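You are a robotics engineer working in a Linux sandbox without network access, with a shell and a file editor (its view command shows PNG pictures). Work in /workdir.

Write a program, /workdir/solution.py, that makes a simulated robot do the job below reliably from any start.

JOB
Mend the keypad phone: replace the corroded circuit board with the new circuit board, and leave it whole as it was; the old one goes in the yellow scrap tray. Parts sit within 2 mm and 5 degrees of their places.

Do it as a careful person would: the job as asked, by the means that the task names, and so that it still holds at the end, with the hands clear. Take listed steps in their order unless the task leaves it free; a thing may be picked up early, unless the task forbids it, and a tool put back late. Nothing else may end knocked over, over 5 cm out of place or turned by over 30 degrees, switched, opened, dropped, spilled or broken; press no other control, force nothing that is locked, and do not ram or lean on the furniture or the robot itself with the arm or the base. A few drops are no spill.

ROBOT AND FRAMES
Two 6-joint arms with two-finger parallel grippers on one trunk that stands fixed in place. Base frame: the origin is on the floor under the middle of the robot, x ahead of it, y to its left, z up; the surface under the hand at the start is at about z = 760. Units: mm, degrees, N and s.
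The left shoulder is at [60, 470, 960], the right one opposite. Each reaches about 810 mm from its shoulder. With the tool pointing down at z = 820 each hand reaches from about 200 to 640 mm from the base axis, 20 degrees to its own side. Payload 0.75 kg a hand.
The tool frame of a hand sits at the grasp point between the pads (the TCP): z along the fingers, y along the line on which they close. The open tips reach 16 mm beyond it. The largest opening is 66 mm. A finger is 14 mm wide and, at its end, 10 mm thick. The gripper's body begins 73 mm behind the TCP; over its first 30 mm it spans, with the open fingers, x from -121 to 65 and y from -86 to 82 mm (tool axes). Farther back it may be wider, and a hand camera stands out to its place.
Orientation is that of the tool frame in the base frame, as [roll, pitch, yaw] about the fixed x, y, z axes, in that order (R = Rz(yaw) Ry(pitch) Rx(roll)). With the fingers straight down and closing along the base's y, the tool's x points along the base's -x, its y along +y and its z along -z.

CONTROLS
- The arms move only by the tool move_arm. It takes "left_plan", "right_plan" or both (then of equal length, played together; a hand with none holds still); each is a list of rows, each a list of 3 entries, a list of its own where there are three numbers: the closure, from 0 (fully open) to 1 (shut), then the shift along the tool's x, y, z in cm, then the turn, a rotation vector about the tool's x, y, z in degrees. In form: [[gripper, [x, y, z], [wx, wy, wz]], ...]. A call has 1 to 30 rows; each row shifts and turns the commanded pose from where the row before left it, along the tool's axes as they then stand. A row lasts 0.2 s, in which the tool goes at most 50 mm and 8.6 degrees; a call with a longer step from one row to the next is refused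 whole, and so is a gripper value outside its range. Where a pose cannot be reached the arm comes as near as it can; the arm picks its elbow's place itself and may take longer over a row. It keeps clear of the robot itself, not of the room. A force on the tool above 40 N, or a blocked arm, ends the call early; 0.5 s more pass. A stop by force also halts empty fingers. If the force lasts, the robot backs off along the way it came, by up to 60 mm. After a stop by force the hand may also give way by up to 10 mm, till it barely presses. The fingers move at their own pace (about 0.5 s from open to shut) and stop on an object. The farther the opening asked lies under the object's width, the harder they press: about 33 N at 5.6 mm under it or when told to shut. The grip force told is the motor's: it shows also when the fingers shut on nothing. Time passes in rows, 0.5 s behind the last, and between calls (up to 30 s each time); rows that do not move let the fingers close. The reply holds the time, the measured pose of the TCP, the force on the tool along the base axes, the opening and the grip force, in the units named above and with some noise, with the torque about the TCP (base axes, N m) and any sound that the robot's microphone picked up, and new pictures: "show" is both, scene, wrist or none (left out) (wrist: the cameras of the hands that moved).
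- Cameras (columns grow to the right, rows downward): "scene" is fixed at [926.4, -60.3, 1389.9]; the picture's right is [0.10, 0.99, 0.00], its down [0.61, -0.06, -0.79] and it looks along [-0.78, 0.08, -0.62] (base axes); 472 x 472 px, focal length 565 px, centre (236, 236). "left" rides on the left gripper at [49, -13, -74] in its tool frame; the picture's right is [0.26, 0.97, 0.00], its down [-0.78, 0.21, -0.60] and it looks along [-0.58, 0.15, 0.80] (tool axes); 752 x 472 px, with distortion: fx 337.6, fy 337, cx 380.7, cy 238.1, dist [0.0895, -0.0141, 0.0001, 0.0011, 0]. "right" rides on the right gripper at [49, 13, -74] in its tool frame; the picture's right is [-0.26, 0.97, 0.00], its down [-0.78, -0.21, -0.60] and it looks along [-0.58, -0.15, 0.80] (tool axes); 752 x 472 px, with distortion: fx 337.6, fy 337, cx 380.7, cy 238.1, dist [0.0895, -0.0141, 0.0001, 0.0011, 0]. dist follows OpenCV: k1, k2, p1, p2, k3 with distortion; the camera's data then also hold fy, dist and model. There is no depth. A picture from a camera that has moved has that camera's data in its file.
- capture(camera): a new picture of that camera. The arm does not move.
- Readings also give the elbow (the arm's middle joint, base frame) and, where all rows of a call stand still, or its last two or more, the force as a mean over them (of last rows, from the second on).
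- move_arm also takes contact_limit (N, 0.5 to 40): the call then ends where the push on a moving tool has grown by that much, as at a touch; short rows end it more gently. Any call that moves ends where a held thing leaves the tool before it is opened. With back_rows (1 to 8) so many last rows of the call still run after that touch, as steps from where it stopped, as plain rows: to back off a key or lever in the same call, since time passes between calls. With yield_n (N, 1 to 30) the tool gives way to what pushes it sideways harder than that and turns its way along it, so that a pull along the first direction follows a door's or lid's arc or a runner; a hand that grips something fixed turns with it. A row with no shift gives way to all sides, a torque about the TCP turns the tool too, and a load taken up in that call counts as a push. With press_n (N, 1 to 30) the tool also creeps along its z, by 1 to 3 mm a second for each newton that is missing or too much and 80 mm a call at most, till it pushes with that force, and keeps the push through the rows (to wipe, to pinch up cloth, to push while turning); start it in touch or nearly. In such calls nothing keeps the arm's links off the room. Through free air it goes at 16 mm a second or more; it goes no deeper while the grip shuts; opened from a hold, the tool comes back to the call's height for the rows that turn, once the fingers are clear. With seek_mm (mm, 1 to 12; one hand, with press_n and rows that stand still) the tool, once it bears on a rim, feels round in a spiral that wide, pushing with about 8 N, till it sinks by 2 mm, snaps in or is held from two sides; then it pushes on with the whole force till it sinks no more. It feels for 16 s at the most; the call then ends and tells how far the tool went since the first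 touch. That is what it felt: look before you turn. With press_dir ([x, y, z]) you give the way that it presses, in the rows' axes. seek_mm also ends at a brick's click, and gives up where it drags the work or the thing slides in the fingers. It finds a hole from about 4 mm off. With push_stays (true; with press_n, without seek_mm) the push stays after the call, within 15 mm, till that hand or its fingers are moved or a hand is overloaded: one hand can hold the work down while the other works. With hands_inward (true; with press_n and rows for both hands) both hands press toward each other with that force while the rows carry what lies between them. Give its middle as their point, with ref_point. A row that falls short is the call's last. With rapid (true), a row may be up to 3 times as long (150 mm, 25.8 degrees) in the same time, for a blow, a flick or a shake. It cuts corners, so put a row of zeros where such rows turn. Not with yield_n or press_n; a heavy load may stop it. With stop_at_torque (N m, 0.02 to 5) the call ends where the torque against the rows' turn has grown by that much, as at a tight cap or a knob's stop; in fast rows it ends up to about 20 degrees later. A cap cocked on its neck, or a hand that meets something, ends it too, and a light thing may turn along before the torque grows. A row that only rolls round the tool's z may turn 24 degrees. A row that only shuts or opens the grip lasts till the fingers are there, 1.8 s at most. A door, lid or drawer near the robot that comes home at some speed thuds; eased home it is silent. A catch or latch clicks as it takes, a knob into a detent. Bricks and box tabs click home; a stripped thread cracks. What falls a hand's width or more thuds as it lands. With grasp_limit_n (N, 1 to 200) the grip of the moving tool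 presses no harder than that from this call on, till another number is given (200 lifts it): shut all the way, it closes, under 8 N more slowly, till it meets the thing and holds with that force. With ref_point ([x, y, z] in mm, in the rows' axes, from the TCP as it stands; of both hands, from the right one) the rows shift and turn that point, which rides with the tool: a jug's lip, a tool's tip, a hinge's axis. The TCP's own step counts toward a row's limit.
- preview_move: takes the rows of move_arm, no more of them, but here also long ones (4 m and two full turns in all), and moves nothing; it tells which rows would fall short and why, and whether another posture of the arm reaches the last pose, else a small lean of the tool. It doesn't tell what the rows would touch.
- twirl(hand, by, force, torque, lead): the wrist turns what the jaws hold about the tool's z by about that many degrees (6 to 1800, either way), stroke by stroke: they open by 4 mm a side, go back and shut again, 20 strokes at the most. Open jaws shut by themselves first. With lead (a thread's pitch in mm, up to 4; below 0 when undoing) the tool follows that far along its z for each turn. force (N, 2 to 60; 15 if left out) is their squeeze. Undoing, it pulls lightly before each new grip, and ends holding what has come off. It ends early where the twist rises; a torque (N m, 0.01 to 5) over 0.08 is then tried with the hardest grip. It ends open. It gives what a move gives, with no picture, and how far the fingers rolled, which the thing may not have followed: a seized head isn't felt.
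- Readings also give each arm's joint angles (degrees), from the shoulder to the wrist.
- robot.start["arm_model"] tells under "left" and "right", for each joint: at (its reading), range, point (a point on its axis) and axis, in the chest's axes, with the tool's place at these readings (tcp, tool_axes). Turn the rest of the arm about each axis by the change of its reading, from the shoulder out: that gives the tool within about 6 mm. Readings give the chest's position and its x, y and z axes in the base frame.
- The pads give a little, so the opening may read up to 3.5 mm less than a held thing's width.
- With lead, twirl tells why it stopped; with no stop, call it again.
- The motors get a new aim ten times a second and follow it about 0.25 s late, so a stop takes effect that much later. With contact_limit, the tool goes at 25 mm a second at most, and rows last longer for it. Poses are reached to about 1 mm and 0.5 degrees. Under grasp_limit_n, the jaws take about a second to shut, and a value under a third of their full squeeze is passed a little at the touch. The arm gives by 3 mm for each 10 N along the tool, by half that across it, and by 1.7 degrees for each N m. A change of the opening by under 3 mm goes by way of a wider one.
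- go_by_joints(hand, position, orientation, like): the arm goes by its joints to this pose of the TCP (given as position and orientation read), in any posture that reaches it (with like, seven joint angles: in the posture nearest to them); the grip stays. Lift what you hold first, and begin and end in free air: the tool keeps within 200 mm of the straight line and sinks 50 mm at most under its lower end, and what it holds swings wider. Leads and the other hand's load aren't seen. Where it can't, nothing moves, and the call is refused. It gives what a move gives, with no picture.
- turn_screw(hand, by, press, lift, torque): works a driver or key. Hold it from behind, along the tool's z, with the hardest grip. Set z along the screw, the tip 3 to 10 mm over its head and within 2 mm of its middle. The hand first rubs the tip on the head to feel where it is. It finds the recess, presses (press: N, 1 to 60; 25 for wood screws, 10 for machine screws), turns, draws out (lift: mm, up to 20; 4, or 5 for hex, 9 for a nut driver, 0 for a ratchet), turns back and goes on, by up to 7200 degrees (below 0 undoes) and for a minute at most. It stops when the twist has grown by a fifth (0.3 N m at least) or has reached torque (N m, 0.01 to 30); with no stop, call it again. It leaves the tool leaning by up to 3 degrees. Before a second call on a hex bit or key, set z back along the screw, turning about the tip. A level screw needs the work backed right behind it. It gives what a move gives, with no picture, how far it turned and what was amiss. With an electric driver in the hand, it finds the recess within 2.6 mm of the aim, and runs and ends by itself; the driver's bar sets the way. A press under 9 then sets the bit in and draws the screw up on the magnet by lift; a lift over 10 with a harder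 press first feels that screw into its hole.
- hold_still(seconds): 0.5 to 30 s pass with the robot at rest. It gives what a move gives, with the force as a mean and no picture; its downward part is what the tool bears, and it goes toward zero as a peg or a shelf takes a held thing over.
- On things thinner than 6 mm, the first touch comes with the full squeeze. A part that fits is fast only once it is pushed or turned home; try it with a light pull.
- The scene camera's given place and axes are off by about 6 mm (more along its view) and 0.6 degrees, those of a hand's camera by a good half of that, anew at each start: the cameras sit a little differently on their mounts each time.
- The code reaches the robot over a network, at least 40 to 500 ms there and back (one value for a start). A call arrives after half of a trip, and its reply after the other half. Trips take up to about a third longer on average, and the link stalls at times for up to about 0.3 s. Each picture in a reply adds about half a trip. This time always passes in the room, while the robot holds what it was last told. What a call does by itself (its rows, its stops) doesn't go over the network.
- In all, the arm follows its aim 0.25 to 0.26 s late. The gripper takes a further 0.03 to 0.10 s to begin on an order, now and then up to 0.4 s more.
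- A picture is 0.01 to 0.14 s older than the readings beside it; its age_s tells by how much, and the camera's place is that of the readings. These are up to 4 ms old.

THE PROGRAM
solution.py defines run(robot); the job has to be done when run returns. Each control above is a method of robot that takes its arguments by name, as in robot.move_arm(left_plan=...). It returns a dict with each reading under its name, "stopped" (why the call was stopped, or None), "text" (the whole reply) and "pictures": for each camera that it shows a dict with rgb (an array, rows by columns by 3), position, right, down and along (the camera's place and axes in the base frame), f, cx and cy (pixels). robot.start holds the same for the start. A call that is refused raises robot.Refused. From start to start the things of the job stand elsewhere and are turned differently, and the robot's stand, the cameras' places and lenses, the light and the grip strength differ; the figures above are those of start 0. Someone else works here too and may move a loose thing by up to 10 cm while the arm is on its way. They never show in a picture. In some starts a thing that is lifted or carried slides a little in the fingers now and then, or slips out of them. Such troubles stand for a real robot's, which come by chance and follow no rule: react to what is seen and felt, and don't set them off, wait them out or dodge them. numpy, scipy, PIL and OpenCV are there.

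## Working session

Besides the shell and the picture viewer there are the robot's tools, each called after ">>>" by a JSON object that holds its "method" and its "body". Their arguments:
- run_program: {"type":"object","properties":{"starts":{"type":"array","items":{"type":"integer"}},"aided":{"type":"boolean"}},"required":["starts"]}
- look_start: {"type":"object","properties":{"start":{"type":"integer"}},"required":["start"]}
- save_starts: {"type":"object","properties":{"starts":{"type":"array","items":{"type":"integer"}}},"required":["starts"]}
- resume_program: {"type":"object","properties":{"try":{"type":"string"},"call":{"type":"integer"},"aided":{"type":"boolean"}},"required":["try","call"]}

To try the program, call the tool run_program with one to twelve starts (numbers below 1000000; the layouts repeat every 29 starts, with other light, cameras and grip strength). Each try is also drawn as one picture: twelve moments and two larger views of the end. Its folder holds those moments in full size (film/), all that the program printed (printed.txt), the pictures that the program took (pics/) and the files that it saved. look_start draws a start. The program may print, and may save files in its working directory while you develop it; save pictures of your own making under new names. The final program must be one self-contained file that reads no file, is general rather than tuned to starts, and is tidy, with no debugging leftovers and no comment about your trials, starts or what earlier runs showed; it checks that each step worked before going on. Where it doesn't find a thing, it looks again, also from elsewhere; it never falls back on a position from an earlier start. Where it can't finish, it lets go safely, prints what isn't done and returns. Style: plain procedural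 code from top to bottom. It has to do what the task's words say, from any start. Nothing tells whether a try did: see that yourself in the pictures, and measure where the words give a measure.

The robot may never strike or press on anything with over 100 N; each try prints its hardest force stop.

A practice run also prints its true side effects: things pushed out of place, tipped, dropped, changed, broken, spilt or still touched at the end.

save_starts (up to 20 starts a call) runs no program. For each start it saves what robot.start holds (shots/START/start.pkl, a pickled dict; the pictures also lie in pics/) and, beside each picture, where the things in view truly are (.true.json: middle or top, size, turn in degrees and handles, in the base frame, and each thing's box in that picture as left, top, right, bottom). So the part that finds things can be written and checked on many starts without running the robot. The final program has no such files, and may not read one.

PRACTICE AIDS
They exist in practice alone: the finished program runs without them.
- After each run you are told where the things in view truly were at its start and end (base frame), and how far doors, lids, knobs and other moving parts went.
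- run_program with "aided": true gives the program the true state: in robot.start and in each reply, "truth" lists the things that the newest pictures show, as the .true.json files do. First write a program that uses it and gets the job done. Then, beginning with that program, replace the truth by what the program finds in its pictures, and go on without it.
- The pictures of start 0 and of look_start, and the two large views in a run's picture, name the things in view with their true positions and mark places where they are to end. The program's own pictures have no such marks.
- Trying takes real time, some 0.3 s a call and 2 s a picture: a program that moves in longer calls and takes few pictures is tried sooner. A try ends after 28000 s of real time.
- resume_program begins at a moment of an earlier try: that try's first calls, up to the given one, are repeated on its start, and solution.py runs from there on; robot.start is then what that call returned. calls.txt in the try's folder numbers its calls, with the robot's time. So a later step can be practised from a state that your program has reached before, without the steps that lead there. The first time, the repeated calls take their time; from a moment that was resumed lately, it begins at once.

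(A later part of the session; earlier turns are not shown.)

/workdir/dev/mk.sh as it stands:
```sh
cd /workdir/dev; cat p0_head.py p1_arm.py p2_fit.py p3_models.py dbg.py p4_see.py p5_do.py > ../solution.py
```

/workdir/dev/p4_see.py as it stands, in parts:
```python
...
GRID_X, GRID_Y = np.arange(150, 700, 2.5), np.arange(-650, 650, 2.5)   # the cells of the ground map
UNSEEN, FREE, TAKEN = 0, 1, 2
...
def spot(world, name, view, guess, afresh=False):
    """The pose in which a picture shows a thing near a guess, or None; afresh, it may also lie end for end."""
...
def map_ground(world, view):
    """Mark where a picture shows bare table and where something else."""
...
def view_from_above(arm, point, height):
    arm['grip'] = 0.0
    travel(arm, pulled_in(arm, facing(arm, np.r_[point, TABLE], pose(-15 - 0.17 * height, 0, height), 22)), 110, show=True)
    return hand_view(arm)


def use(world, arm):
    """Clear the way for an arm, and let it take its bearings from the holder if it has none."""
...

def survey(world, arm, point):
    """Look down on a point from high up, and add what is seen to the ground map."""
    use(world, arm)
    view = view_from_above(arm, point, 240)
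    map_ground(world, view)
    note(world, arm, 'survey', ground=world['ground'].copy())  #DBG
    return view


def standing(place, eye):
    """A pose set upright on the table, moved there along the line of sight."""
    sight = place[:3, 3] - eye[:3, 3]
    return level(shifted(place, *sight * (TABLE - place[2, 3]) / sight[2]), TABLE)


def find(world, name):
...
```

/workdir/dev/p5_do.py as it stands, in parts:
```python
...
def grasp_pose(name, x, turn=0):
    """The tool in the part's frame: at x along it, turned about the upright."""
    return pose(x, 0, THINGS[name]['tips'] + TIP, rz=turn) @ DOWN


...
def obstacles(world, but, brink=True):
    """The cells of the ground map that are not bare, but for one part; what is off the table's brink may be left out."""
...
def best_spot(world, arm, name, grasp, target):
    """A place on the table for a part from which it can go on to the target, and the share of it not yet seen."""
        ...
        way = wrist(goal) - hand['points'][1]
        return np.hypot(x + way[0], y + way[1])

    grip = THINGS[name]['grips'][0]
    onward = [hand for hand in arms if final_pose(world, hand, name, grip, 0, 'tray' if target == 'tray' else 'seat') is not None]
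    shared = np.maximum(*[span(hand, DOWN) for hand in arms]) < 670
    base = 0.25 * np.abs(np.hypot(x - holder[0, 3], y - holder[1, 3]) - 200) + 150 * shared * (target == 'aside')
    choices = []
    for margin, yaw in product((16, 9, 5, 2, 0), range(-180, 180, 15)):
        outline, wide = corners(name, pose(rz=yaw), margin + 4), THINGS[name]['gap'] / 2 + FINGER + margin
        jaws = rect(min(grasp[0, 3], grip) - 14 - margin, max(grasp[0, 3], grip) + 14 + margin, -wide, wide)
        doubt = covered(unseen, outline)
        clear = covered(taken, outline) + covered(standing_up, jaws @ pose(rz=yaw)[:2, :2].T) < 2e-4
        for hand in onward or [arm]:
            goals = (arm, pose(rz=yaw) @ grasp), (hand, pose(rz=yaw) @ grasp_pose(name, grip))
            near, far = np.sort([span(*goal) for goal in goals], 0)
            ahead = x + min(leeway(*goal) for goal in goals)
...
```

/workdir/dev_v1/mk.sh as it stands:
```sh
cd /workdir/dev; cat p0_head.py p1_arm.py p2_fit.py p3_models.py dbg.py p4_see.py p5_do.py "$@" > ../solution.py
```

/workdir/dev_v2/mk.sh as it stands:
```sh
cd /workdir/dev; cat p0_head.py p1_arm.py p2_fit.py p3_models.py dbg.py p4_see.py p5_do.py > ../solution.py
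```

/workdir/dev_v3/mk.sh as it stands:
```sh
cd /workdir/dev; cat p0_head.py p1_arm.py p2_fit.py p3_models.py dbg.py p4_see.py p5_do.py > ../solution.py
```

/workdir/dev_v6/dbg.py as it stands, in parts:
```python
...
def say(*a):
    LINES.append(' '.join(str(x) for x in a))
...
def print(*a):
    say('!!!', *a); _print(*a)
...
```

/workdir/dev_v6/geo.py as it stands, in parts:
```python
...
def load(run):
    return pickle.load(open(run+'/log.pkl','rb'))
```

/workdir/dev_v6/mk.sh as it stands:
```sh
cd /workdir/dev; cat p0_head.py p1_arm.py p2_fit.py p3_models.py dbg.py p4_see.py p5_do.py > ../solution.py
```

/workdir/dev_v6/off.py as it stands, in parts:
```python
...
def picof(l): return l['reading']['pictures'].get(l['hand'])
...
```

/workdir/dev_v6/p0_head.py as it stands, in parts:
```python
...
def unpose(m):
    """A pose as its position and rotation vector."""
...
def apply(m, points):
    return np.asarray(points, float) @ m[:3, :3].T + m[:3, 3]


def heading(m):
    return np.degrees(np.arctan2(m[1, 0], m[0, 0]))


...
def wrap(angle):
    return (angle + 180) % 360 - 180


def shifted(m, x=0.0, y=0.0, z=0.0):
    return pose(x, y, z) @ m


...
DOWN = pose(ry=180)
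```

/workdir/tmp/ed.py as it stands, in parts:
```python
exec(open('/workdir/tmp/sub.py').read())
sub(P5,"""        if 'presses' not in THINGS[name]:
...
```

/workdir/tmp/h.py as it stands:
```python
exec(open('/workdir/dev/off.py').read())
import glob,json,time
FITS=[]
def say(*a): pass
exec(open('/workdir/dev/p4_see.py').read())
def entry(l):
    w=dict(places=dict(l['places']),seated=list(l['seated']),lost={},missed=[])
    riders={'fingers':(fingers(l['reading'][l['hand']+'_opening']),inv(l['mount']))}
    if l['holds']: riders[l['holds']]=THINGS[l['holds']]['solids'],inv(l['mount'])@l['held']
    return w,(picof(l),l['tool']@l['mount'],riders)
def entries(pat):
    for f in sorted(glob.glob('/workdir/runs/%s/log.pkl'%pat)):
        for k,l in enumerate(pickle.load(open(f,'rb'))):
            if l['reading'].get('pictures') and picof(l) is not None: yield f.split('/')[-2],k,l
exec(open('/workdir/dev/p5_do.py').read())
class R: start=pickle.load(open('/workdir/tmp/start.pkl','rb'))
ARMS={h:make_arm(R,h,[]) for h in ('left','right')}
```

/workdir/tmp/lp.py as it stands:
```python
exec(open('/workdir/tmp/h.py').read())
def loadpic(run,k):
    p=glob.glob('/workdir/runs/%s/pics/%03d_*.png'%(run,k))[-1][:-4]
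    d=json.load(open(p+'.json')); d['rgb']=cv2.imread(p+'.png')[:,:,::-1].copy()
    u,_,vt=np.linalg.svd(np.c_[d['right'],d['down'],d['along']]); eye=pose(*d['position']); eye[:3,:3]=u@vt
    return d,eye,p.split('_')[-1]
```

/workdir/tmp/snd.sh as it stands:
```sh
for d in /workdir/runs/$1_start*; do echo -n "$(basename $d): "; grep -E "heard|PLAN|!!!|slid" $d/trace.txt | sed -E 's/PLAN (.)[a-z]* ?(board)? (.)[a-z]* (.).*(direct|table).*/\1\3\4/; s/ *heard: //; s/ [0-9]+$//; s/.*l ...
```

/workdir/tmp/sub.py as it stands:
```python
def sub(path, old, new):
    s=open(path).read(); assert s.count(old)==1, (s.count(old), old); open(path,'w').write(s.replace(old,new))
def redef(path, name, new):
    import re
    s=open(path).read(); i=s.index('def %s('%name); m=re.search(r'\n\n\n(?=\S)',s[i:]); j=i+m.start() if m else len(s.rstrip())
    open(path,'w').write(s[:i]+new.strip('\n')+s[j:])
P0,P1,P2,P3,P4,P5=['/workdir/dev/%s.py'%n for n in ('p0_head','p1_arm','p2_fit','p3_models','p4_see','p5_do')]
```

>>> {"method": "run_program", "body": {"starts": [89,105,115,116,117,118,119,120,123,124,126,128]}}

```text
start 89: the program ran to its end; ended at 1588 s after 189 calls; force stops 0; side effects: none; picture: runs/044_start89/film.png
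truly, at the start (base frame, mm): new circuit board middle [318.0, 139.0, 763.0], turned -88.0 degrees; inner frame middle [350.0, 50.0, 792.0], turned -90.0 degrees; blue back cover middle [350.0, 50.0, 798.0], turned -90.0 degrees; yellow scrap tray top [350.0, -115.0, 764.0], turned -90.0 degrees; board rest middle [350.0, 195.0, 765.0], turned -90.0 degrees; yellow scrap tray middle [350.0, -115.0, 771.0], turned -90.0 degrees; keypad phone holder middle [350.0, 50.0, 774.0], turned -90.0 degrees; charging plug middle [423.0, -280.0, 763.0], turned -90.0 degrees; charging cable middle [391.0, -363.0, 763.0]; phone with a flat battery middle [550.0, -210.0, 764.0], turned 90.0 degrees; spare battery middle [565.0, -140.0, 763.0], turned -90.0 degrees; spare battery middle [565.0, -75.0, 763.0], turned -90.0 degrees; spare battery middle [565.0, -10.0, 763.0], turned -90.0 degrees
truly, at the end (base frame, mm): new circuit board middle [318.0, 139.0, 763.0], turned -88.0 degrees; keypad phone battery middle [472.0, 206.0, 764.0], turned -82.0 degrees; inner frame middle [433.0, 372.0, 765.0], turned -82.0 degrees; blue back cover middle [418.0, 288.0, 765.0], turned -82.0 degrees; corroded circuit board middle [350.0, 49.0, 789.0], turned -90.0 degrees; yellow scrap tray top [350.0, -115.0, 764.0], turned -90.0 degrees; charging cable middle [391.0, -363.0, 763.0]; board rest middle [350.0, 195.0, 765.0], turned -90.0 degrees; charging plug middle [423.0, -280.0, 763.0], turned -90.0 degrees; yellow scrap tray middle [350.0, -115.0, 771.0], turned -90.0 degrees; bench charger middle [490.0, -510.0, 777.0], turned -90.0 degrees; keypad phone holder middle [350.0, 49.0, 774.0], turned -90.0 degrees; phone with a flat battery middle [550.0, -210.0, 764.0], turned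 90.0 degrees; warming plate key middle [610.0, -440.0, 788.0], slid to -0.0 (shut 0.0, open 2.0); spare battery middle [565.0, -140.0, 763.0], turned -90.0 degrees; screen warming plate middle [680.0, -370.0, 797.0], turned -90.0 degrees
truly, parts that move: warming plate key slides from 0 (shut) to 2 (open) mm: -0 at the start, -0 to -0 on the way, -0 at the end
no bare place is seen for the old board
no bare place is seen for the old board
no bare place is seen for the old board
no bare place is seen for the old board
no bare place is seen for the old board
no bare place is seen for the old board
no bare place is seen for the old board
no bare place is seen for the old board
no bare place is seen for the old board
no bare place is seen for the old board
no bare place is seen for the old board
no bare place is seen for the old board
no bare place is seen for the old board
no bare place is seen for the old board
the old board could not be moved to its place
Not done: put the old board in the tray; fit the new board and close the phone

start 105: the program ran to its end; ended at 508 s after 168 calls; force stops 0; side effects: none; picture: runs/044_start105/film.png
truly, at the start (base frame, mm): new circuit board middle [413.0, 207.0, 769.0], turned 85.0 degrees; inner frame middle [350.0, 50.0, 792.0], turned -90.0 degrees; blue back cover middle [350.0, 50.0, 798.0], turned -90.0 degrees; yellow scrap tray top [350.0, -115.0, 764.0], turned -90.0 degrees; yellow scrap tray middle [350.0, -115.0, 771.0], turned -90.0 degrees; board rest middle [370.0, 245.0, 765.0], turned -107.0 degrees; keypad phone holder middle [350.0, 50.0, 774.0], turned -90.0 degrees; charging plug middle [423.0, -280.0, 763.0], turned -90.0 degrees; spare battery middle [565.0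, -140.0, 763.0], turned -90.0 degrees; phone with a flat battery middle [550.0, -210.0, 764.0], turned 90.0 degrees; spare battery middle [565.0, -75.0, 763.0], turned -90.0 degrees; charging cable middle [391.0, -363.0, 763.0]; spare battery middle [565.0, -10.0, 763.0], turned -90.0 degrees
truly, at the end (base frame, mm): inner frame middle [350.0, 50.0, 792.0], turned -90.0 degrees; blue back cover middle [350.0, 50.0, 798.0], turned -90.0 degrees; corroded circuit board middle [349.0, -114.0, 767.0], turned -91.0 degrees; yellow scrap tray top [350.0, -115.0, 764.0], turned -90.0 degrees; board rest middle [370.0, 245.0, 765.0], turned -107.0 degrees; charging cable middle [391.0, -363.0, 763.0]; charging plug middle [423.0, -280.0, 763.0], turned -90.0 degrees; yellow scrap tray middle [350.0, -115.0, 771.0], turned -90.0 degrees; bench charger middle [490.0, -510.0, 777.0], turned -90.0 degrees; keypad phone holder middle [350.0, 50.0, 774.0], turned -90.0 degrees; phone with a flat battery middle [550.0, -210.0, 764.0], turned 90.0 degrees; warming plate key middle [610.0, -440.0, 788.0], slid to -0.0 (shut 0.0, open 2.0); spare battery middle [565.0, -140.0, 763.0], turned -90.0 degrees
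truly, parts that move: warming plate key slides from 0 (shut) to 2 (open) mm: -0 at the start, -0 to -0 on the way, -0 at the end; short tweezers leg turns from 0 (shut) to 3 (open) degrees: -0 at the start, -0 to -0 on the way, -0 at the end; long tweezers leg turns from 0 (shut) to 3 (open) degrees: -0 at the start, -0 to -0 on the way, -0 at the end
The phone is mended and the old board is in the tray.

start 115: the program ran to its end; ended at 523 s after 171 calls; force stops 0; side effects: none; picture: runs/044_start115/film.png
truly, at the start (base frame, mm): new circuit board middle [333.0, 112.0, 772.0], turned -141.0 degrees; inner frame middle [350.0, -50.0, 792.0], turned -90.0 degrees; blue back cover middle [350.0, -50.0, 798.0], turned -90.0 degrees; yellow scrap tray top [350.0, -215.0, 764.0], turned -90.0 degrees; board rest middle [291.0, 95.0, 765.0], turned -59.0 degrees; keypad phone holder middle [350.0, -50.0, 774.0], turned -90.0 degrees; yellow scrap tray middle [350.0, -215.0, 771.0], turned -90.0 degrees; spare battery middle [565.0, -110.0, 763.0], turned -90.0 degrees; charging plug middle [423.0, -380.0, 763.0], turned -90.0 degrees; spare battery middle [565.0, -175.0, 763.0], turned -90.0 degrees; spare battery middle [565.0, -240.0, 763.0], turned -90.0 degrees; phone with a flat battery middle [550.0, -310.0, 764.0], turned 90.0 degrees; charging cable middle [391.0, -463.0, 763.0]
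truly, at the end (base frame, mm): new circuit board middle [350.0, -49.0, 789.0], turned -90.0 degrees; inner frame middle [350.0, -49.0, 792.0], turned -90.0 degrees; blue back cover middle [350.0, -49.0, 798.0], turned -90.0 degrees; corroded circuit board middle [349.0, -214.0, 767.0], turned -90.0 degrees; yellow scrap tray top [350.0, -215.0, 764.0], turned -90.0 degrees; yellow scrap tray middle [350.0, -215.0, 771.0], turned -90.0 degrees; charging plug middle [423.0, -380.0, 763.0], turned -90.0 degrees; charging cable middle [391.0, -463.0, 763.0]; board rest middle [291.0, 95.0, 765.0], turned -59.0 degrees; phone with a flat battery middle [550.0, -310.0, 764.0], turned 90.0 degrees; keypad phone holder middle [350.0, -49.0, 774.0], turned -90.0 degrees; spare battery middle [565.0, -240.0, 763.0], turned -90.0 degrees; spare battery middle [565.0, -175.0, 763.0], turned -90.0 degrees; bench charger middle [490.0, -610.0, 777.0], turned -90.0 degrees; spare battery middle [565.0, -110.0, 763.0], turned -90.0 degrees
truly, parts that move: warming plate key slides from 0 (shut) to 2 (open) mm: -0 at the start, -0 to -0 on the way, -0 at the end
The phone is mended and the old board is in the tray.

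start 116: the program ran to its end; ended at 534 s after 170 calls; force stops 0; side effects: none; picture: runs/044_start116/film.png
truly, at the start (base frame, mm): new circuit board middle [463.0, 187.0, 765.0], turned 151.0 degrees; inner frame middle [350.0, -50.0, 792.0], turned -90.0 degrees; blue back cover middle [350.0, -50.0, 798.0], turned -90.0 degrees; yellow scrap tray top [350.0, -215.0, 764.0], turned -90.0 degrees; board rest middle [431.0, 101.0, 765.0], turned -63.0 degrees; yellow scrap tray middle [350.0, -215.0, 771.0], turned -90.0 degrees; keypad phone holder middle [350.0, -50.0, 774.0], turned -90.0 degrees; spare battery middle [565.0, -175.0, 763.0], turned -90.0 degrees; spare battery middle [565.0, -110.0, 763.0], turned -90.0 degrees; spare battery middle [565.0, -240.0, 763.0], turned -90.0 degrees; phone with a flat battery middle [550.0, -310.0, 764.0], turned 90.0 degrees; charging cable middle [391.0, -463.0, 763.0]
truly, at the end (base frame, mm): new circuit board middle [350.0, -51.0, 789.0], turned -90.0 degrees; inner frame middle [350.0, -51.0, 792.0], turned -90.0 degrees; blue back cover middle [350.0, -51.0, 798.0], turned -90.0 degrees; corroded circuit board middle [351.0, -213.0, 767.0], turned -89.0 degrees; yellow scrap tray top [350.0, -219.0, 764.0], turned -90.0 degrees; yellow scrap tray middle [350.0, -219.0, 771.0], turned -90.0 degrees; charging plug middle [423.0, -380.0, 763.0], turned -90.0 degrees; charging cable middle [391.0, -463.0, 763.0]; phone with a flat battery middle [550.0, -310.0, 764.0], turned 90.0 degrees; board rest middle [431.0, 101.0, 765.0], turned -63.0 degrees; keypad phone holder middle [350.0, -51.0, 774.0], turned -90.0 degrees; spare battery middle [565.0, -240.0, 763.0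], turned -90.0 degrees; spare battery middle [565.0, -175.0, 763.0], turned -90.0 degrees; bench charger middle [490.0, -610.0, 777.0], turned -90.0 degrees; spare battery middle [565.0, -110.0, 763.0], turned -90.0 degrees; warming plate key middle [610.0, -540.0, 788.0], slid to -0.0 (shut 0.0, open 2.0)
truly, parts that move: warming plate key slides from 0 (shut) to 2 (open) mm: -0 at the start, -0 to -0 on the way, -0 at the end
the right hand was stopped: stopped in row 8 (right hand): the held thing left the tool; the commanded pose is now the measured one
The phone is mended and the old board is in the tray.

start 117: the program ran to its end; ended at 557 s after 170 calls; force stops 0; side effects: none; picture: runs/044_start117/film.png
truly, at the start (base frame, mm): new circuit board middle [396.0, 181.0, 769.0], turned -37.0 degrees; inner frame middle [350.0, 50.0, 792.0], turned -90.0 degrees; blue back cover middle [350.0, 50.0, 798.0], turned -90.0 degrees; yellow scrap tray top [350.0, -115.0, 764.0], turned -90.0 degrees; yellow scrap tray middle [350.0, -115.0, 771.0], turned -90.0 degrees; keypad phone holder middle [350.0, 50.0, 774.0], turned -90.0 degrees; charging plug middle [423.0, -280.0, 763.0], turned -90.0 degrees; spare battery middle [565.0, -75.0, 763.0], turned -90.0 degrees; spare battery middle [565.0, -140.0, 763.0], turned -90.0 degrees; board rest middle [327.0, 171.0, 765.0], turned -79.0 degrees; phone with a flat battery middle [550.0, -210.0, 764.0], turned 90.0 degrees; spare battery middle [565.0, -10.0, 763.0], turned -90.0 degrees; charging cable middle [391.0, -363.0, 763.0]; finger cot box middle [690.0, 394.0, 778.0], turned -61.0 degrees
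truly, at the end (base frame, mm): inner frame middle [350.0, 49.0, 792.0], turned -91.0 degrees; blue back cover middle [350.0, 49.0, 798.0], turned -90.0 degrees; corroded circuit board middle [351.0, -115.0, 766.0], turned -91.0 degrees; yellow scrap tray top [351.0, -116.0, 764.0], turned -90.0 degrees; charging cable middle [391.0, -363.0, 763.0]; charging plug middle [423.0, -280.0, 763.0], turned -90.0 degrees; board rest middle [326.0, 171.0, 765.0], turned -79.0 degrees; yellow scrap tray middle [351.0, -116.0, 771.0], turned -90.0 degrees; bench charger middle [490.0, -510.0, 777.0], turned -90.0 degrees; keypad phone holder middle [350.0, 49.0, 774.0], turned -90.0 degrees; phone with a flat battery middle [550.0, -210.0, 764.0], turned 90.0 degrees; warming plate key middle [610.0, -440.0, 788.0], slid to -0.0 (shut 0.0, open 2.0); spare battery middle [565.0, -140.0, 763.0], turned -90.0 degrees; screen warming plate middle [680.0, -370.0, 797.0], turned -90.0 degrees
truly, parts that move: warming plate key slides from 0 (shut) to 2 (open) mm: -0 at the start, -0 to -0 on the way, -0 at the end; short tweezers leg turns from 0 (shut) to 3 (open) degrees: -0 at the start, -0 to -0 on the way, -0 at the end
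The phone is mended and the old board is in the tray.

start 118: the program ran to its end; ended at 600 s after 174 calls; force stops 0; side effects: none; picture: runs/044_start118/film.png
truly, at the start (base frame, mm): new circuit board middle [318.0, 139.0, 763.0], turned -88.0 degrees; inner frame middle [350.0, 50.0, 792.0], turned -90.0 degrees; blue back cover middle [350.0, 50.0, 798.0], turned -90.0 degrees; yellow scrap tray top [350.0, -115.0, 764.0], turned -90.0 degrees; yellow scrap tray middle [350.0, -115.0, 771.0], turned -90.0 degrees; keypad phone holder middle [350.0, 50.0, 774.0], turned -90.0 degrees; board rest middle [350.0, 195.0, 765.0], turned -90.0 degrees; charging plug middle [423.0, -280.0, 763.0], turned -90.0 degrees; spare battery middle [565.0, -75.0, 763.0], turned -90.0 degrees; spare battery middle [565.0, -140.0, 763.0], turned -90.0 degrees; spare battery middle [565.0, -10.0, 763.0], turned -90.0 degrees; phone with a flat battery middle [550.0, -210.0, 764.0], turned 90.0 degrees; charging cable middle [391.0, -363.0, 763.0]
truly, at the end (base frame, mm): inner frame middle [350.0, 49.0, 792.0], turned -90.0 degrees; blue back cover middle [350.0, 49.0, 798.0], turned -90.0 degrees; corroded circuit board middle [349.0, -116.0, 767.0], turned -90.0 degrees; yellow scrap tray top [350.0, -116.0, 764.0], turned -90.0 degrees; charging cable middle [391.0, -363.0, 763.0]; charging plug middle [423.0, -280.0, 763.0], turned -90.0 degrees; board rest middle [348.0, 195.0, 765.0], turned -89.0 degrees; yellow scrap tray middle [350.0, -116.0, 771.0], turned -90.0 degrees; bench charger middle [490.0, -510.0, 777.0], turned -90.0 degrees; phone with a flat battery middle [550.0, -210.0, 764.0], turned 90.0 degrees; keypad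 phone holder middle [350.0, 49.0, 774.0], turned -90.0 degrees; warming plate key middle [610.0, -440.0, 788.0], slid to -0.0 (shut 0.0, open 2.0); spare battery middle [565.0, -140.0, 763.0], turned -90.0 degrees; spare battery middle [565.0, -75.0, 763.0], turned -90.0 degrees; screen warming plate middle [680.0, -370.0, 797.0], turned -90.0 degrees
truly, parts that move: warming plate key slides from 0 (shut) to 2 (open) mm: -0 at the start, -0 to -0 on the way, -0 at the end
the left hand was stopped: stopped in row 8 (left hand): the held thing left the tool; the commanded pose is now the measured one
the battery is not where it was
The phone is mended and the old board is in the tray.

start 119: the program ran to its end; ended at 525 s after 169 calls; force stops 0; side effects: none; picture: runs/044_start119/film.png
truly, at the start (base frame, mm): new circuit board middle [366.0, 192.0, 772.0], turned 136.0 degrees; inner frame middle [350.0, 50.0, 792.0], turned -90.0 degrees; blue back cover middle [350.0, 50.0, 798.0], turned -90.0 degrees; yellow scrap tray top [350.0, -115.0, 764.0], turned -90.0 degrees; yellow scrap tray middle [350.0, -115.0, 771.0], turned -90.0 degrees; keypad phone holder middle [350.0, 50.0, 774.0], turned -90.0 degrees; charging plug middle [423.0, -280.0, 763.0], turned -90.0 degrees; spare battery middle [565.0, -75.0, 763.0], turned -90.0 degrees; spare battery middle [565.0, -140.0, 763.0], turned -90.0 degrees; spare battery middle [565.0, -10.0, 763.0], turned -90.0 degrees; phone with a flat battery middle [550.0, -210.0, 764.0], turned 90.0 degrees; board rest middle [409.0, 217.0, 765.0], turned -91.0 degrees; charging cable middle [391.0, -363.0, 763.0]
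truly, at the end (base frame, mm): inner frame middle [350.0, 49.0, 792.0], turned -90.0 degrees; blue back cover middle [350.0, 49.0, 798.0], turned -90.0 degrees; corroded circuit board middle [349.0, -114.0, 767.0], turned -90.0 degrees; yellow scrap tray top [350.0, -115.0, 764.0], turned -90.0 degrees; charging cable middle [391.0, -363.0, 763.0]; charging plug middle [423.0, -280.0, 763.0], turned -90.0 degrees; board rest middle [408.0, 217.0, 765.0], turned -92.0 degrees; yellow scrap tray middle [350.0, -115.0, 771.0], turned -90.0 degrees; bench charger middle [490.0, -510.0, 777.0], turned -90.0 degrees; keypad phone holder middle [350.0, 49.0, 774.0], turned -90.0 degrees; phone with a flat battery middle [550.0, -210.0, 764.0], turned 90.0 degrees; warming plate key middle [610.0, -440.0, 788.0], slid to -0.0 (shut 0.0, open 2.0); spare battery middle [565.0, -140.0, 763.0], turned -90.0 degrees; screen warming plate middle [680.0, -370.0, 797.0], turned -90.0 degrees
truly, parts that move: warming plate key slides from 0 (shut) to 2 (open) mm: -0 at the start, -0 to -0 on the way, -0 at the end
The phone is mended and the old board is in the tray.

start 120: the program ran to its end; ended at 516 s after 160 calls; force stops 0; side effects: none; picture: runs/044_start120/film.png
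truly, at the start (base frame, mm): new circuit board middle [444.0, 224.0, 769.0], turned -42.0 degrees; inner frame middle [350.0, 50.0, 792.0], turned -90.0 degrees; blue back cover middle [350.0, 50.0, 798.0], turned -90.0 degrees; yellow scrap tray top [350.0, -115.0, 764.0], turned -90.0 degrees; yellow scrap tray middle [350.0, -115.0, 771.0], turned -90.0 degrees; keypad phone holder middle [350.0, 50.0, 774.0], turned -90.0 degrees; board rest middle [443.0, 170.0, 765.0], turned -110.0 degrees; charging plug middle [423.0, -280.0, 763.0], turned -90.0 degrees; spare battery middle [565.0, -75.0, 763.0], turned -90.0 degrees; spare battery middle [565.0, -140.0, 763.0], turned -90.0 degrees; spare battery middle [565.0, -10.0, 763.0], turned -90.0 degrees; phone with a flat battery middle [550.0, -210.0, 764.0], turned 90.0 degrees; charging cable middle [391.0, -363.0, 763.0]; finger cot box middle [690.0, 394.0, 778.0], turned -61.0 degrees; rubber band middle [734.0, 244.0, 761.0]
truly, at the end (base frame, mm): inner frame middle [350.0, 49.0, 792.0], turned -90.0 degrees; blue back cover middle [350.0, 49.0, 798.0], turned -90.0 degrees; corroded circuit board middle [348.0, -114.0, 767.0], turned -90.0 degrees; yellow scrap tray top [350.0, -115.0, 764.0], turned -90.0 degrees; charging cable middle [391.0, -363.0, 763.0]; charging plug middle [423.0, -280.0, 763.0], turned -90.0 degrees; board rest middle [443.0, 170.0, 765.0], turned -110.0 degrees; yellow scrap tray middle [350.0, -115.0, 771.0], turned -90.0 degrees; bench charger middle [490.0, -510.0, 777.0], turned -90.0 degrees; keypad phone holder middle [350.0, 49.0, 774.0], turned -90.0 degrees; phone with a flat battery middle [550.0, -210.0, 764.0], turned 90.0 degrees; warming plate key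 middle [610.0, -440.0, 788.0], slid to -0.0 (shut 0.0, open 2.0); spare battery middle [565.0, -140.0, 763.0], turned -90.0 degrees
truly, parts that move: warming plate key slides from 0 (shut) to 2 (open) mm: -0 at the start, -0 to -0 on the way, -0 at the end; short tweezers leg turns from 0 (shut) to 3 (open) degrees: -0 at the start, -0 to -0 on the way, -0 at the end
The phone is mended and the old board is in the tray.

start 123: the program ran to its end; ended at 510 s after 176 calls; force stops 0; side effects: none; picture: runs/044_start123/film.png
truly, at the start (base frame, mm): new circuit board middle [344.0, 179.0, 765.0], turned 91.0 degrees; inner frame middle [350.0, 50.0, 792.0], turned -90.0 degrees; blue back cover middle [350.0, 50.0, 798.0], turned -90.0 degrees; yellow scrap tray top [350.0, -115.0, 764.0], turned -90.0 degrees; yellow scrap tray middle [350.0, -115.0, 771.0], turned -90.0 degrees; keypad phone holder middle [350.0, 50.0, 774.0], turned -90.0 degrees; board rest middle [436.0, 218.0, 765.0], turned -98.0 degrees; spare battery middle [565.0, -75.0, 763.0], turned -90.0 degrees; spare battery middle [565.0, -140.0, 763.0], turned -90.0 degrees; spare battery middle [565.0, -10.0, 763.0], turned -90.0 degrees; phone with a flat battery middle [550.0, -210.0, 764.0], turned 90.0 degrees; charging cable middle [391.0, -363.0, 763.0]
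truly, at the end (base frame, mm): inner frame middle [350.0, 50.0, 792.0], turned -90.0 degrees; blue back cover middle [350.0, 50.0, 798.0], turned -90.0 degrees; corroded circuit board middle [350.0, -112.0, 767.0], turned -87.0 degrees; yellow scrap tray top [350.0, -113.0, 764.0], turned -90.0 degrees; charging cable middle [391.0, -363.0, 763.0]; charging plug middle [423.0, -280.0, 763.0], turned -90.0 degrees; board rest middle [436.0, 218.0, 765.0], turned -98.0 degrees; yellow scrap tray middle [350.0, -113.0, 771.0], turned -90.0 degrees; bench charger middle [490.0, -510.0, 777.0], turned -90.0 degrees; keypad phone holder middle [350.0, 50.0, 774.0], turned -90.0 degrees; phone with a flat battery middle [550.0, -210.0, 764.0], turned 90.0 degrees; warming plate key middle [610.0, -440.0, 788.0], slid to -0.0 (shut 0.0, open 2.0); spare battery middle [565.0, -140.0, 763.0], turned -90.0 degrees
truly, parts that move: warming plate key slides from 0 (shut) to 2 (open) mm: -0 at the start, -0 to -0 on the way, -0 at the end; short tweezers leg turns from 0 (shut) to 3 (open) degrees: -0 at the start, -0 to -0 on the way, -0 at the end
the left hand was stopped: stopped in row 7 (left hand): the held thing left the tool; the commanded pose is now the measured one
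The phone is mended and the old board is in the tray.

start 124: the program ran to its end; ended at 621 s after 210 calls; force stops 0; side effects: none; picture: runs/044_start124/film.png
truly, at the start (base frame, mm): new circuit board middle [358.0, 191.0, 770.0], turned 53.0 degrees; inner frame middle [350.0, 50.0, 792.0], turned -90.0 degrees; blue back cover middle [350.0, 50.0, 798.0], turned -90.0 degrees; yellow scrap tray top [350.0, -115.0, 764.0], turned -90.0 degrees; yellow scrap tray middle [350.0, -115.0, 771.0], turned -90.0 degrees; board rest middle [424.0, 179.0, 765.0], turned -65.0 degrees; keypad phone holder middle [350.0, 50.0, 774.0], turned -90.0 degrees; charging plug middle [423.0, -280.0, 763.0], turned -90.0 degrees; spare battery middle [565.0, -75.0, 763.0], turned -90.0 degrees; spare battery middle [565.0, -140.0, 763.0], turned -90.0 degrees; phone with a flat battery middle [550.0, -210.0, 764.0], turned 90.0 degrees; spare battery middle [565.0, -10.0, 763.0], turned -90.0 degrees; charging cable middle [391.0, -363.0, 763.0]; finger cot box middle [690.0, 394.0, 778.0], turned -61.0 degrees
truly, at the end (base frame, mm): inner frame middle [350.0, 48.0, 792.0], turned -90.0 degrees; blue back cover middle [350.0, 48.0, 798.0], turned -90.0 degrees; corroded circuit board middle [352.0, -116.0, 767.0], turned -90.0 degrees; yellow scrap tray top [350.0, -115.0, 764.0], turned -90.0 degrees; charging cable middle [391.0, -363.0, 763.0]; charging plug middle [423.0, -280.0, 763.0], turned -90.0 degrees; board rest middle [424.0, 179.0, 765.0], turned -65.0 degrees; yellow scrap tray middle [350.0, -115.0, 771.0], turned -90.0 degrees; bench charger middle [490.0, -510.0, 777.0], turned -90.0 degrees; phone with a flat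 battery middle [550.0, -210.0, 764.0], turned 90.0 degrees; keypad phone holder middle [350.0, 48.0, 774.0], turned -90.0 degrees; warming plate key middle [610.0, -440.0, 788.0], slid to -0.0 (shut 0.0, open 2.0); spare battery middle [565.0, -140.0, 763.0], turned -90.0 degrees; spare battery middle [565.0, -75.0, 763.0], turned -90.0 degrees; screen warming plate middle [680.0, -370.0, 797.0], turned -90.0 degrees
truly, parts that move: warming plate key slides from 0 (shut) to 2 (open) mm: -0 at the start, -0 to -0 on the way, -0 at the end; short tweezers leg turns from 0 (shut) to 3 (open) degrees: -0 at the start, -0 to -0 on the way, -0 at the end
The phone is mended and the old board is in the tray.

start 126: the program ran to its end; ended at 542 s after 168 calls; force stops 0; side effects: none; picture: runs/044_start126/film.png
truly, at the start (base frame, mm): new circuit board middle [375.0, 186.0, 767.0], turned -149.0 degrees; inner frame middle [350.0, 50.0, 792.0], turned -90.0 degrees; blue back cover middle [350.0, 50.0, 798.0], turned -90.0 degrees; yellow scrap tray top [350.0, -115.0, 764.0], turned -90.0 degrees; yellow scrap tray middle [350.0, -115.0, 771.0], turned -90.0 degrees; keypad phone holder middle [350.0, 50.0, 774.0], turned -90.0 degrees; board rest middle [440.0, 202.0, 765.0], turned -102.0 degrees; charging plug middle [423.0, -280.0, 763.0], turned -90.0 degrees; spare battery middle [565.0, -75.0, 763.0], turned -90.0 degrees; spare battery middle [565.0, -140.0, 763.0], turned -90.0 degrees; phone with a flat battery middle [550.0, -210.0, 764.0], turned 90.0 degrees; spare battery middle [565.0, -10.0, 763.0], turned -90.0 degrees; charging cable middle [391.0, -363.0, 763.0]
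truly, at the end (base frame, mm): inner frame middle [350.0, 50.0, 792.0], turned -90.0 degrees; blue back cover middle [350.0, 50.0, 798.0], turned -90.0 degrees; corroded circuit board middle [350.0, -116.0, 767.0], turned -89.0 degrees; yellow scrap tray top [350.0, -115.0, 764.0], turned -90.0 degrees; charging cable middle [391.0, -363.0, 763.0]; charging plug middle [423.0, -280.0, 763.0], turned -90.0 degrees; board rest middle [440.0, 202.0, 765.0], turned -102.0 degrees; yellow scrap tray middle [350.0, -115.0, 771.0], turned -90.0 degrees; bench charger middle [490.0, -510.0, 777.0], turned -90.0 degrees; phone with a flat battery middle [550.0, -210.0, 764.0], turned 90.0 degrees; keypad phone holder middle [350.0, 50.0, 774.0], turned -90.0 degrees; warming plate key middle [610.0, -440.0, 788.0], slid to -0.0 (shut 0.0, open 2.0); spare battery middle [565.0, -140.0, 763.0], turned -90.0 degrees; screen warming plate middle [680.0, -370.0, 797.0], turned -90.0 degrees; spare battery middle [565.0, -75.0, 763.0], turned -90.0 degrees
truly, parts that move: warming plate key slides from 0 (shut) to 2 (open) mm: -0 at the start, -0 to -0 on the way, -0 at the end
the left hand was stopped: stopped in row 3 (left hand): the held thing left the tool; the commanded pose is now the measured one
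The phone is mended and the old board is in the tray.

start 128: the program ran to its end; ended at 553 s after 178 calls; force stops 0; side effects: none; picture: runs/044_start128/film.png
truly, at the start (base frame, mm): new circuit board middle [398.0, 184.0, 772.0], turned -126.0 degrees; inner frame middle [350.0, 50.0, 792.0], turned -90.0 degrees; blue back cover middle [350.0, 50.0, 798.0], turned -90.0 degrees; yellow scrap tray top [350.0, -115.0, 764.0], turned -90.0 degrees; yellow scrap tray middle [350.0, -115.0, 771.0], turned -90.0 degrees; board rest middle [354.0, 213.0, 765.0], turned -108.0 degrees; keypad phone holder middle [350.0, 50.0, 774.0], turned -90.0 degrees; charging plug middle [423.0, -280.0, 763.0], turned -90.0 degrees; finger cot box middle [690.0, 394.0, 778.0], turned -61.0 degrees; phone with a flat battery middle [550.0, -210.0, 764.0], turned 90.0 degrees; spare battery middle [565.0, -140.0, 763.0], turned -90.0 degrees; spare battery middle [565.0, -75.0, 763.0], turned -90.0 degrees; charging cable middle [391.0, -363.0, 763.0]; spare parts box middle [690.0, 508.0, 793.0], turned -90.0 degrees; rubber band middle [734.0, 244.0, 761.0]; spare battery middle [565.0, -10.0, 763.0], turned -90.0 degrees
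truly, at the end (base frame, mm): inner frame middle [350.0, 48.0, 792.0], turned -90.0 degrees; blue back cover middle [350.0, 48.0, 798.0], turned -90.0 degrees; corroded circuit board middle [350.0, -118.0, 767.0], turned -89.0 degrees; yellow scrap tray top [350.0, -115.0, 764.0], turned -90.0 degrees; charging cable middle [391.0, -363.0, 763.0]; board rest middle [354.0, 213.0, 765.0], turned -108.0 degrees; charging plug middle [423.0, -280.0, 763.0], turned -90.0 degrees; yellow scrap tray middle [350.0, -115.0, 771.0], turned -90.0 degrees; bench charger middle [490.0, -510.0, 777.0], turned -90.0 degrees; keypad phone holder middle [350.0, 48.0, 774.0], turned -90.0 degrees; phone with a flat battery middle [550.0, -210.0, 764.0], turned 90.0 degrees; warming plate key middle [610.0, -440.0, 788.0], slid to -0.0 (shut 0.0, open 2.0); spare battery middle [565.0, -140.0, 763.0], turned -90.0 degrees
truly, parts that move: warming plate key slides from 0 (shut) to 2 (open) mm: -0 at the start, -0 to -0 on the way, -0 at the end
the left hand was stopped: stopped in row 7 (left hand): the held thing left the tool; the commanded pose is now the measured one
the left hand was stopped: stopped in row 9 (left hand): the held thing left the tool; the commanded pose is now the measured one
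The phone is mended and the old board is in the tray.
```

```bash
cd /workdir; sh tmp/snd.sh 044; grep -h -E "^spot|faint" runs/044_*/trace.txt | grep -E "faint|\[2[0-9][0-9]" | tr '\n' ' '; sed -n '/PLAN old/,+9p' runs/044_start89/trace.txt | head -10 | cut -c1-150; grep -E "base|glance" runs/044_start89/trace.txt | cut -c1-200; cat > tmp/w6.py <<'EOF'
exec(open('/workdir/tmp/lp.py').read())
L=pickle.load(open('/workdir/runs/%s/log.pkl'%sys.argv[1],'rb'))
l=[l for l in L if 'ground' in l][int(sys.argv[2])]
g=l['ground']; w=dict(places=l['places'],ground=g)
m=np.array([[60,60,60],[255,255,255],[0,0,255]],np.uint8)[g]; m[(obstacles(w,None)>0)&(g!=2)]=(255,0,0)
m=cv2.resize(m[:157,160:360][::-1,::-1],(600,472),interpolation=cv2.INTER_NEAREST)
cv2.imwrite('/workdir/tmp/a.png',np.hstack([m,picof(l)['rgb'][:,:,::-1]]))
EOF
python tmp/w6.py 044_start89 -1
```

```text
044_start105: cal pop bal fal pop otl otr nsl fsl snap bsl csl snap OK 0.6 [0.1 0.2 0.6 0.5]
044_start115: car pop bar far pop otr nsl nsr fsr snap bsr csr snap OK 0.2 [0.4 0.3 0.2 0.3]
044_start116: car pop bar far pop SLIP otr nsl nsr fsr snap bsr csr snap OK 0.2 [ 0.3 -0.1 -0.1  0.2]
044_start117: cal pop bal fal pop otr otl otr nsl fsl snap bsl csl snap OK 0.2 [0.1 0.1 0.2 0.2]
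044_start118: cal pop bal fal pop otr nsl fsl SLIP fsl snap bsl [the battery is not where it was] bsl csl snap OK 0.3 [0.1 0.  0.7 0.7]
044_start119: cal pop bal fal pop otl otr nsl fsl snap bsl csl snap OK 0.3 [0.1 0.2 0.9 0.8]
044_start120: cal pop bal fal pop otl otr nsl fsl snap bsl csl snap OK 0.4 [0.9 0.5 1.  1.5]
044_start123: cal pop bal fal pop otl otr nsl fsl snap bsl csl SLIP csl snap OK 0.2 [0.2 0.2 0.5 0.5]
044_start124: cal pop bal fal pop otr otl otr nsl nsl fsl snap bsl bsl csl snap OK 0.3 [0.3 0.  0.9 1.2]
044_start126: cal pop SLIP cal bal fal pop otr nsl fsl snap bsl csl snap OK 0.3 [0.1 0.3 0.9 0.8]
044_start128: cal pop bal fal pop SLIP otr otl otr nsl fsl snap bsl csl SLIP csl snap OK 0.4 [0.2 0.2 0.4 0.3]
044_start89: cal pop bal fal pop otl [no bare place is seen for the old board] otl [no bare place is seen for the old board] otl [no bare place is seen for the old board] otl [no bare place is seen for the old board] otl [no bare place is seen for the old board] otl [no bare place is seen for the old board] otl [no bare place is
spot [275. 180.] 0.0 spot [265.  -32.5] 0.0 spot [277.5  57.5] 0.0 spot [262.5 -35. ] 0.0 spot [232.5 177.5] 0.0 spot [272.5 277.5] 75.0 spot [247.5 -22.5] 0.0 spot [282.5 175. ] 0.0 spot [265. -25.] 0.0 spot [267.5 -35. ] 0.0 spot [255.  -42.5] 0.0 spot [295. 190.] 29.999999999999996 spot [260. 180.] 0.0 spot [260.  -37.5] 0.0 PLAN old board tray left -12 0 table 4.6 short 0.0
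 45  211 l survey [244.5  50.9 992.3   0.9   1.  -69.1] F [0. 2. 0.] o 65.8   
 46  222 l survey [ 245.5   45.9 1000.4    0.    -0.4  -69.3] F [ 1. -4.  1.] o 65.8   
 47  233 l survey [ 244.2   47.  1000.2    0.1   -0.1  -69.4] F [-1.  0. -1.] o 65.8   
 48  246 l survey [ 244.2   47.  1000.7    0.1   -0.1  -69.4] F [-1. -1.  0.] o 65.8   
 49  256 l survey [ 244.2   47.1 1001.     0.1   -0.2  -69.4] F [ 1. -1.  0.] o 65.8   
 50  267 l survey [ 244.6   46.5 1001.    -0.2   -0.2  -69.3] F [0. 0. 0.] o 65.8   
 51  280 l survey [ 245.1   47.4 1000.2    0.     0.   -69.2] F [1. 0. 0.] o 65.8   
 52  294 l survey [ 246.    47.3 1000.2   -0.1   -0.1  -69.1] F [0. 0. 0.] o 65.8   
!!! no bare place is seen for the old board
base left [13.8 28.2  0. ] holder [360.   68.4 760.    0.    0.   -7.8]
  3   40 l glance [339.6  99.3 870.4   0.1  -0.2 -56.4] F [-1.  3. -1.] o 65.9   tra 0.85/0.75 tray [339.4 -90.9 760.    0.    0.  170.3]
  6   51 l glance [ 296.2  198.6 1000.3   -0.3   -0.1  -53.3] F [ 0. -1.  0.] o 65.9   new 0.89/0.70 new board [328.5 157.  760.2  -1.7   0.8  -5.8]
```

View /workdir/tmp/a.png

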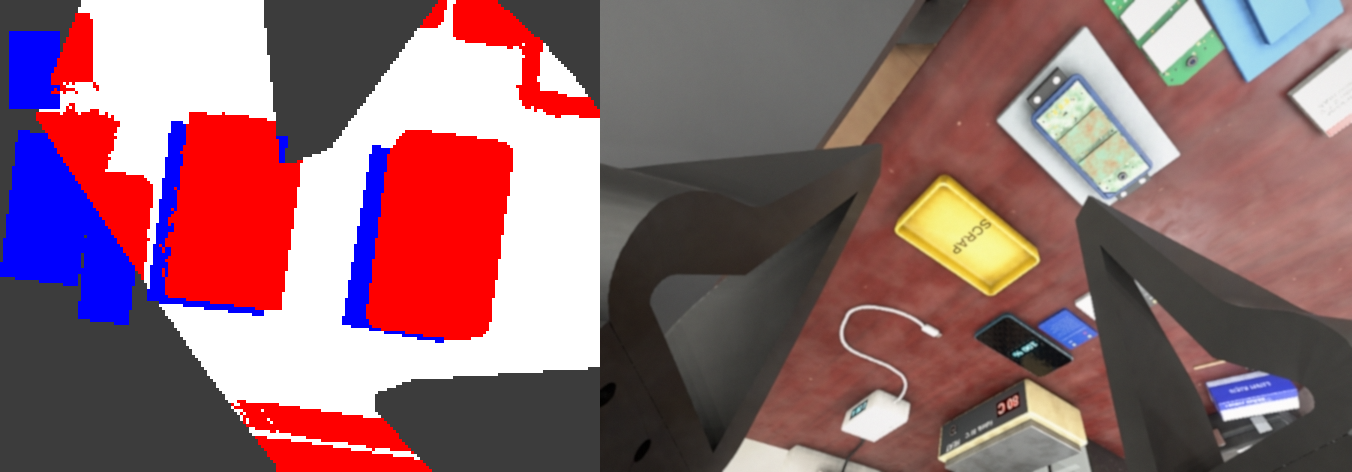

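```bash
cd /workdir; python - <<'EOF'
exec(open('/workdir/tmp/sub.py').read())
redef(P4,'survey','''
def survey(world, arm, point):
    """Look down on a point from high up and add what is seen to the ground map; near the holder, the view is set by it."""
    use(world, arm)
    pic, eye, riders = view = view_from_above(arm, point, 240)
    holder = world['places'].get('holder')
    if holder is not None and norm(point - holder[:2, 3]) < 160:
        found = spot(world, 'holder', view, holder, True)
        if found is not None and norm(unpose(inv(holder) @ found)[3:]) < 8:
            view = pic, holder @ inv(found) @ eye, riders
            say('anchor', unpose(inv(holder) @ found))  #DBG
    map_ground(world, view)
    note(world, arm, 'survey', ground=world['ground'].copy())  #DBG
    return view
''')
sub(P5,"product((16, 9, 5, 2, 0), range(-180, 180, 15)):","product((16, 9, 5, 2, 0), wrap(heading(holder) + np.arange(0, 360, 15))):")
EOF
sh dev/mk.sh; cat > tmp/w7.py <<'EOF'
exec(open('/workdir/tmp/lp.py').read())
def note(*a,**k): pass
for run,k,l in entries('044_*'):
    if l['tag']!='survey' or 'holder' not in l['places']: continue
    w,v=entry(l); h=w['places']['holder']
    point=apply(l['tool']@inv(DOWN),[56,0,0])[:2]
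    if norm(point-h[:2,3])>160 or (run.endswith('89') and k>47): continue
    f=spot(w,'holder',v,h,True)
    print(run,k,point.round(),f is not None and unpose(inv(h)@f).round(1),w['last'])
    if run.endswith('89') and k==47:
        v=(v[0],h@inv(f)@v[1],v[2]); w['ground']=np.full((len(GRID_X),len(GRID_Y)),UNSEEN); map_ground(w,v)
        import copy
        arms=dict(ARMS); a=arms['left']=dict(ARMS['left']); sh=np.array([13.8,28.2,0]); a['points']=a['points']+sh; a['tool']=shifted(a['tool'],*sh); a['offset']=l['offset']
        w['arms']=arms; p,d=best_spot(w,a,'old board',grasp_pose('old board',-12),'tray'); print('   ->',unpose(p),d)
EOF
python tmp/w7.py
```

```text
044_start105 18 [307. 172.] [-0.4 -2.1  0.6 -1.2  0.   0. ]  hol 0.89/0.92
044_start105 42 [266. -26.] [-2.8 -3.7  0.6 -0.4  0.5 -0.4]  hol 0.96/0.83
044_start115 61 [372.  29.] [ 1.9  0.4  1.5 -0.7 -0.2 -0. ]  hol 0.90/0.82
044_start116 63 [264.  58.] [ 1.3  0.5  1.8 -0.  -0.   0.2]  hol 0.92/0.82
044_start117 3 [394. 177.] [-4.8  2.7 -0.4 -0.5  0.2  0.2]  hol 0.96/0.91
044_start117 49 [256. -36.] [ 0.5 -3.9  2.9  0.1  0.2 -0. ]  hol 0.97/0.85
044_start118 3 [324. 130.] [ 1.4  2.9  1.4 -0.2  0.1  0.2]  hol 0.94/0.90
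044_start119 4 [376. 188.] [-3.5 -0.9  0.9 -0.7  0.  -0.1]  hol 0.97/0.90
044_start119 5 [351.  -1.] [-0.7 -0.3  1.4  0.7  0.6 -0.1]  hol 0.94/0.88
044_start119 6 [350. 168.] [-3.6 -0.6  0.8 -0.5  0.1 -0.1]  hol 0.97/0.91
044_start119 10 [466. -27.] [4.3 5.3 3.3 1.  0.  0.1]  hol 0.91/0.88
044_start119 11 [357. 208.] [-3.7 -0.9  1.6 -0.7 -0.1 -0.1]  hol 0.95/0.88
044_start119 25 [244. 185.] [-6.  -3.2 -1.  -0.8  0.2 -0.3]  hol 0.88/0.92
044_start119 48 [251. -26.] [-1.7 -4.5 -0.4 -0.1  0.4 -0.3]  hol 0.94/0.82
044_start120 29 [297. 175.] [ 2.6 -0.8 -0.6 -1.2 -0.7  0.8]  hol 0.97/0.89
044_start120 30 [281. 184.] [ 1.6 -0.9 -1.1 -1.1 -0.6  0.7]  hol 0.94/0.89
044_start120 41 [267. -26.] [ 0.5 -2.   1.6 -0.2  0.6 -0. ]  hol 0.94/0.81
044_start123 3 [354. 176.] [-3.7  1.1  0.9 -0.5  0.3  0. ]  hol 0.96/0.93
044_start123 41 [267. -31.] [-1.4 -2.8  1.1  0.2  0.5 -0.2]  hol 0.95/0.83
044_start124 3 [355. 180.] [-1.7 -1.   1.2 -0.7 -0.1 -0.2]  hol 0.96/0.92
044_start124 4 [349.   2.] [-0.7 -0.1  0.7  0.4  0.2 -0.1]  hol 0.96/0.90
044_start124 5 [349. 169.] [-2.2 -0.4  0.6 -0.7 -0.1 -0.1]  hol 0.96/0.92
044_start124 6 [351. 180.] [-1.8 -1.   1.5 -0.8 -0.1 -0.1]  hol 0.96/0.92
044_start124 49 [249. -44.] [-1.7 -3.   0.1  0.   0.5 -0.2]  hol 0.98/0.84
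044_start124 76 [294. 191.] [-4.2 -2.2  0.5 -0.5  0.5  0. ]  hol 0.91/0.80
044_start126 3 [364. 178.] [-1.8  1.2 -0.6 -0.2  0.2 -0.1]  hol 0.96/0.88
044_start126 12 [339.  61.] [ 0.1 -1.8  0.1 -0.3 -0.2 -0.1]  hol 0.60/0.49
044_start126 33 [280. 165.] [ 1.7  1.2 -0.9 -0.8 -0.3  0.2]  hol 0.93/0.93
044_start128 3 [390. 184.] [ 1.4 -1.   0.6 -0.6  0.1 -0. ]  hol 0.97/0.89
044_start128 4 [350.   0.] [-0.6 -0.3  1.3  0.2  0.3 -0.1]  hol 0.96/0.90
044_start128 5 [388. 179.] [ 1.9 -0.7 -0.  -0.5  0.1  0. ]  hol 0.97/0.88
044_start128 48 [260. -41.] [-0.8 -1.8  0.8 -0.1  0.2 -0.3]  hol 0.95/0.85
044_start89 4 [311. 139.] [-9.2 -7.  -0.8 -0.2 -0.4  0.2]  hol 0.95/0.88
044_start89 5 [330. 154.] [-11.4  -4.6   0.9  -0.   -0.    0.2]  hol 0.97/0.89
044_start89 45 [265.  -1.] [  2.4 -13.7  -0.8  -0.2   0.6   0. ]  hol 0.96/0.82
044_start89 46 [265.  -6.] [  3.8 -13.3  -0.   -0.1   0.3  -0.1]  hol 0.96/0.83
044_start89 47 [264.  -5.] [  3.  -14.5   0.1  -0.3   0.4  -0.1]  hol 0.96/0.83
   -> [265.    -5.   760.     0.     0.    -7.79] 1.2631871e-16
```

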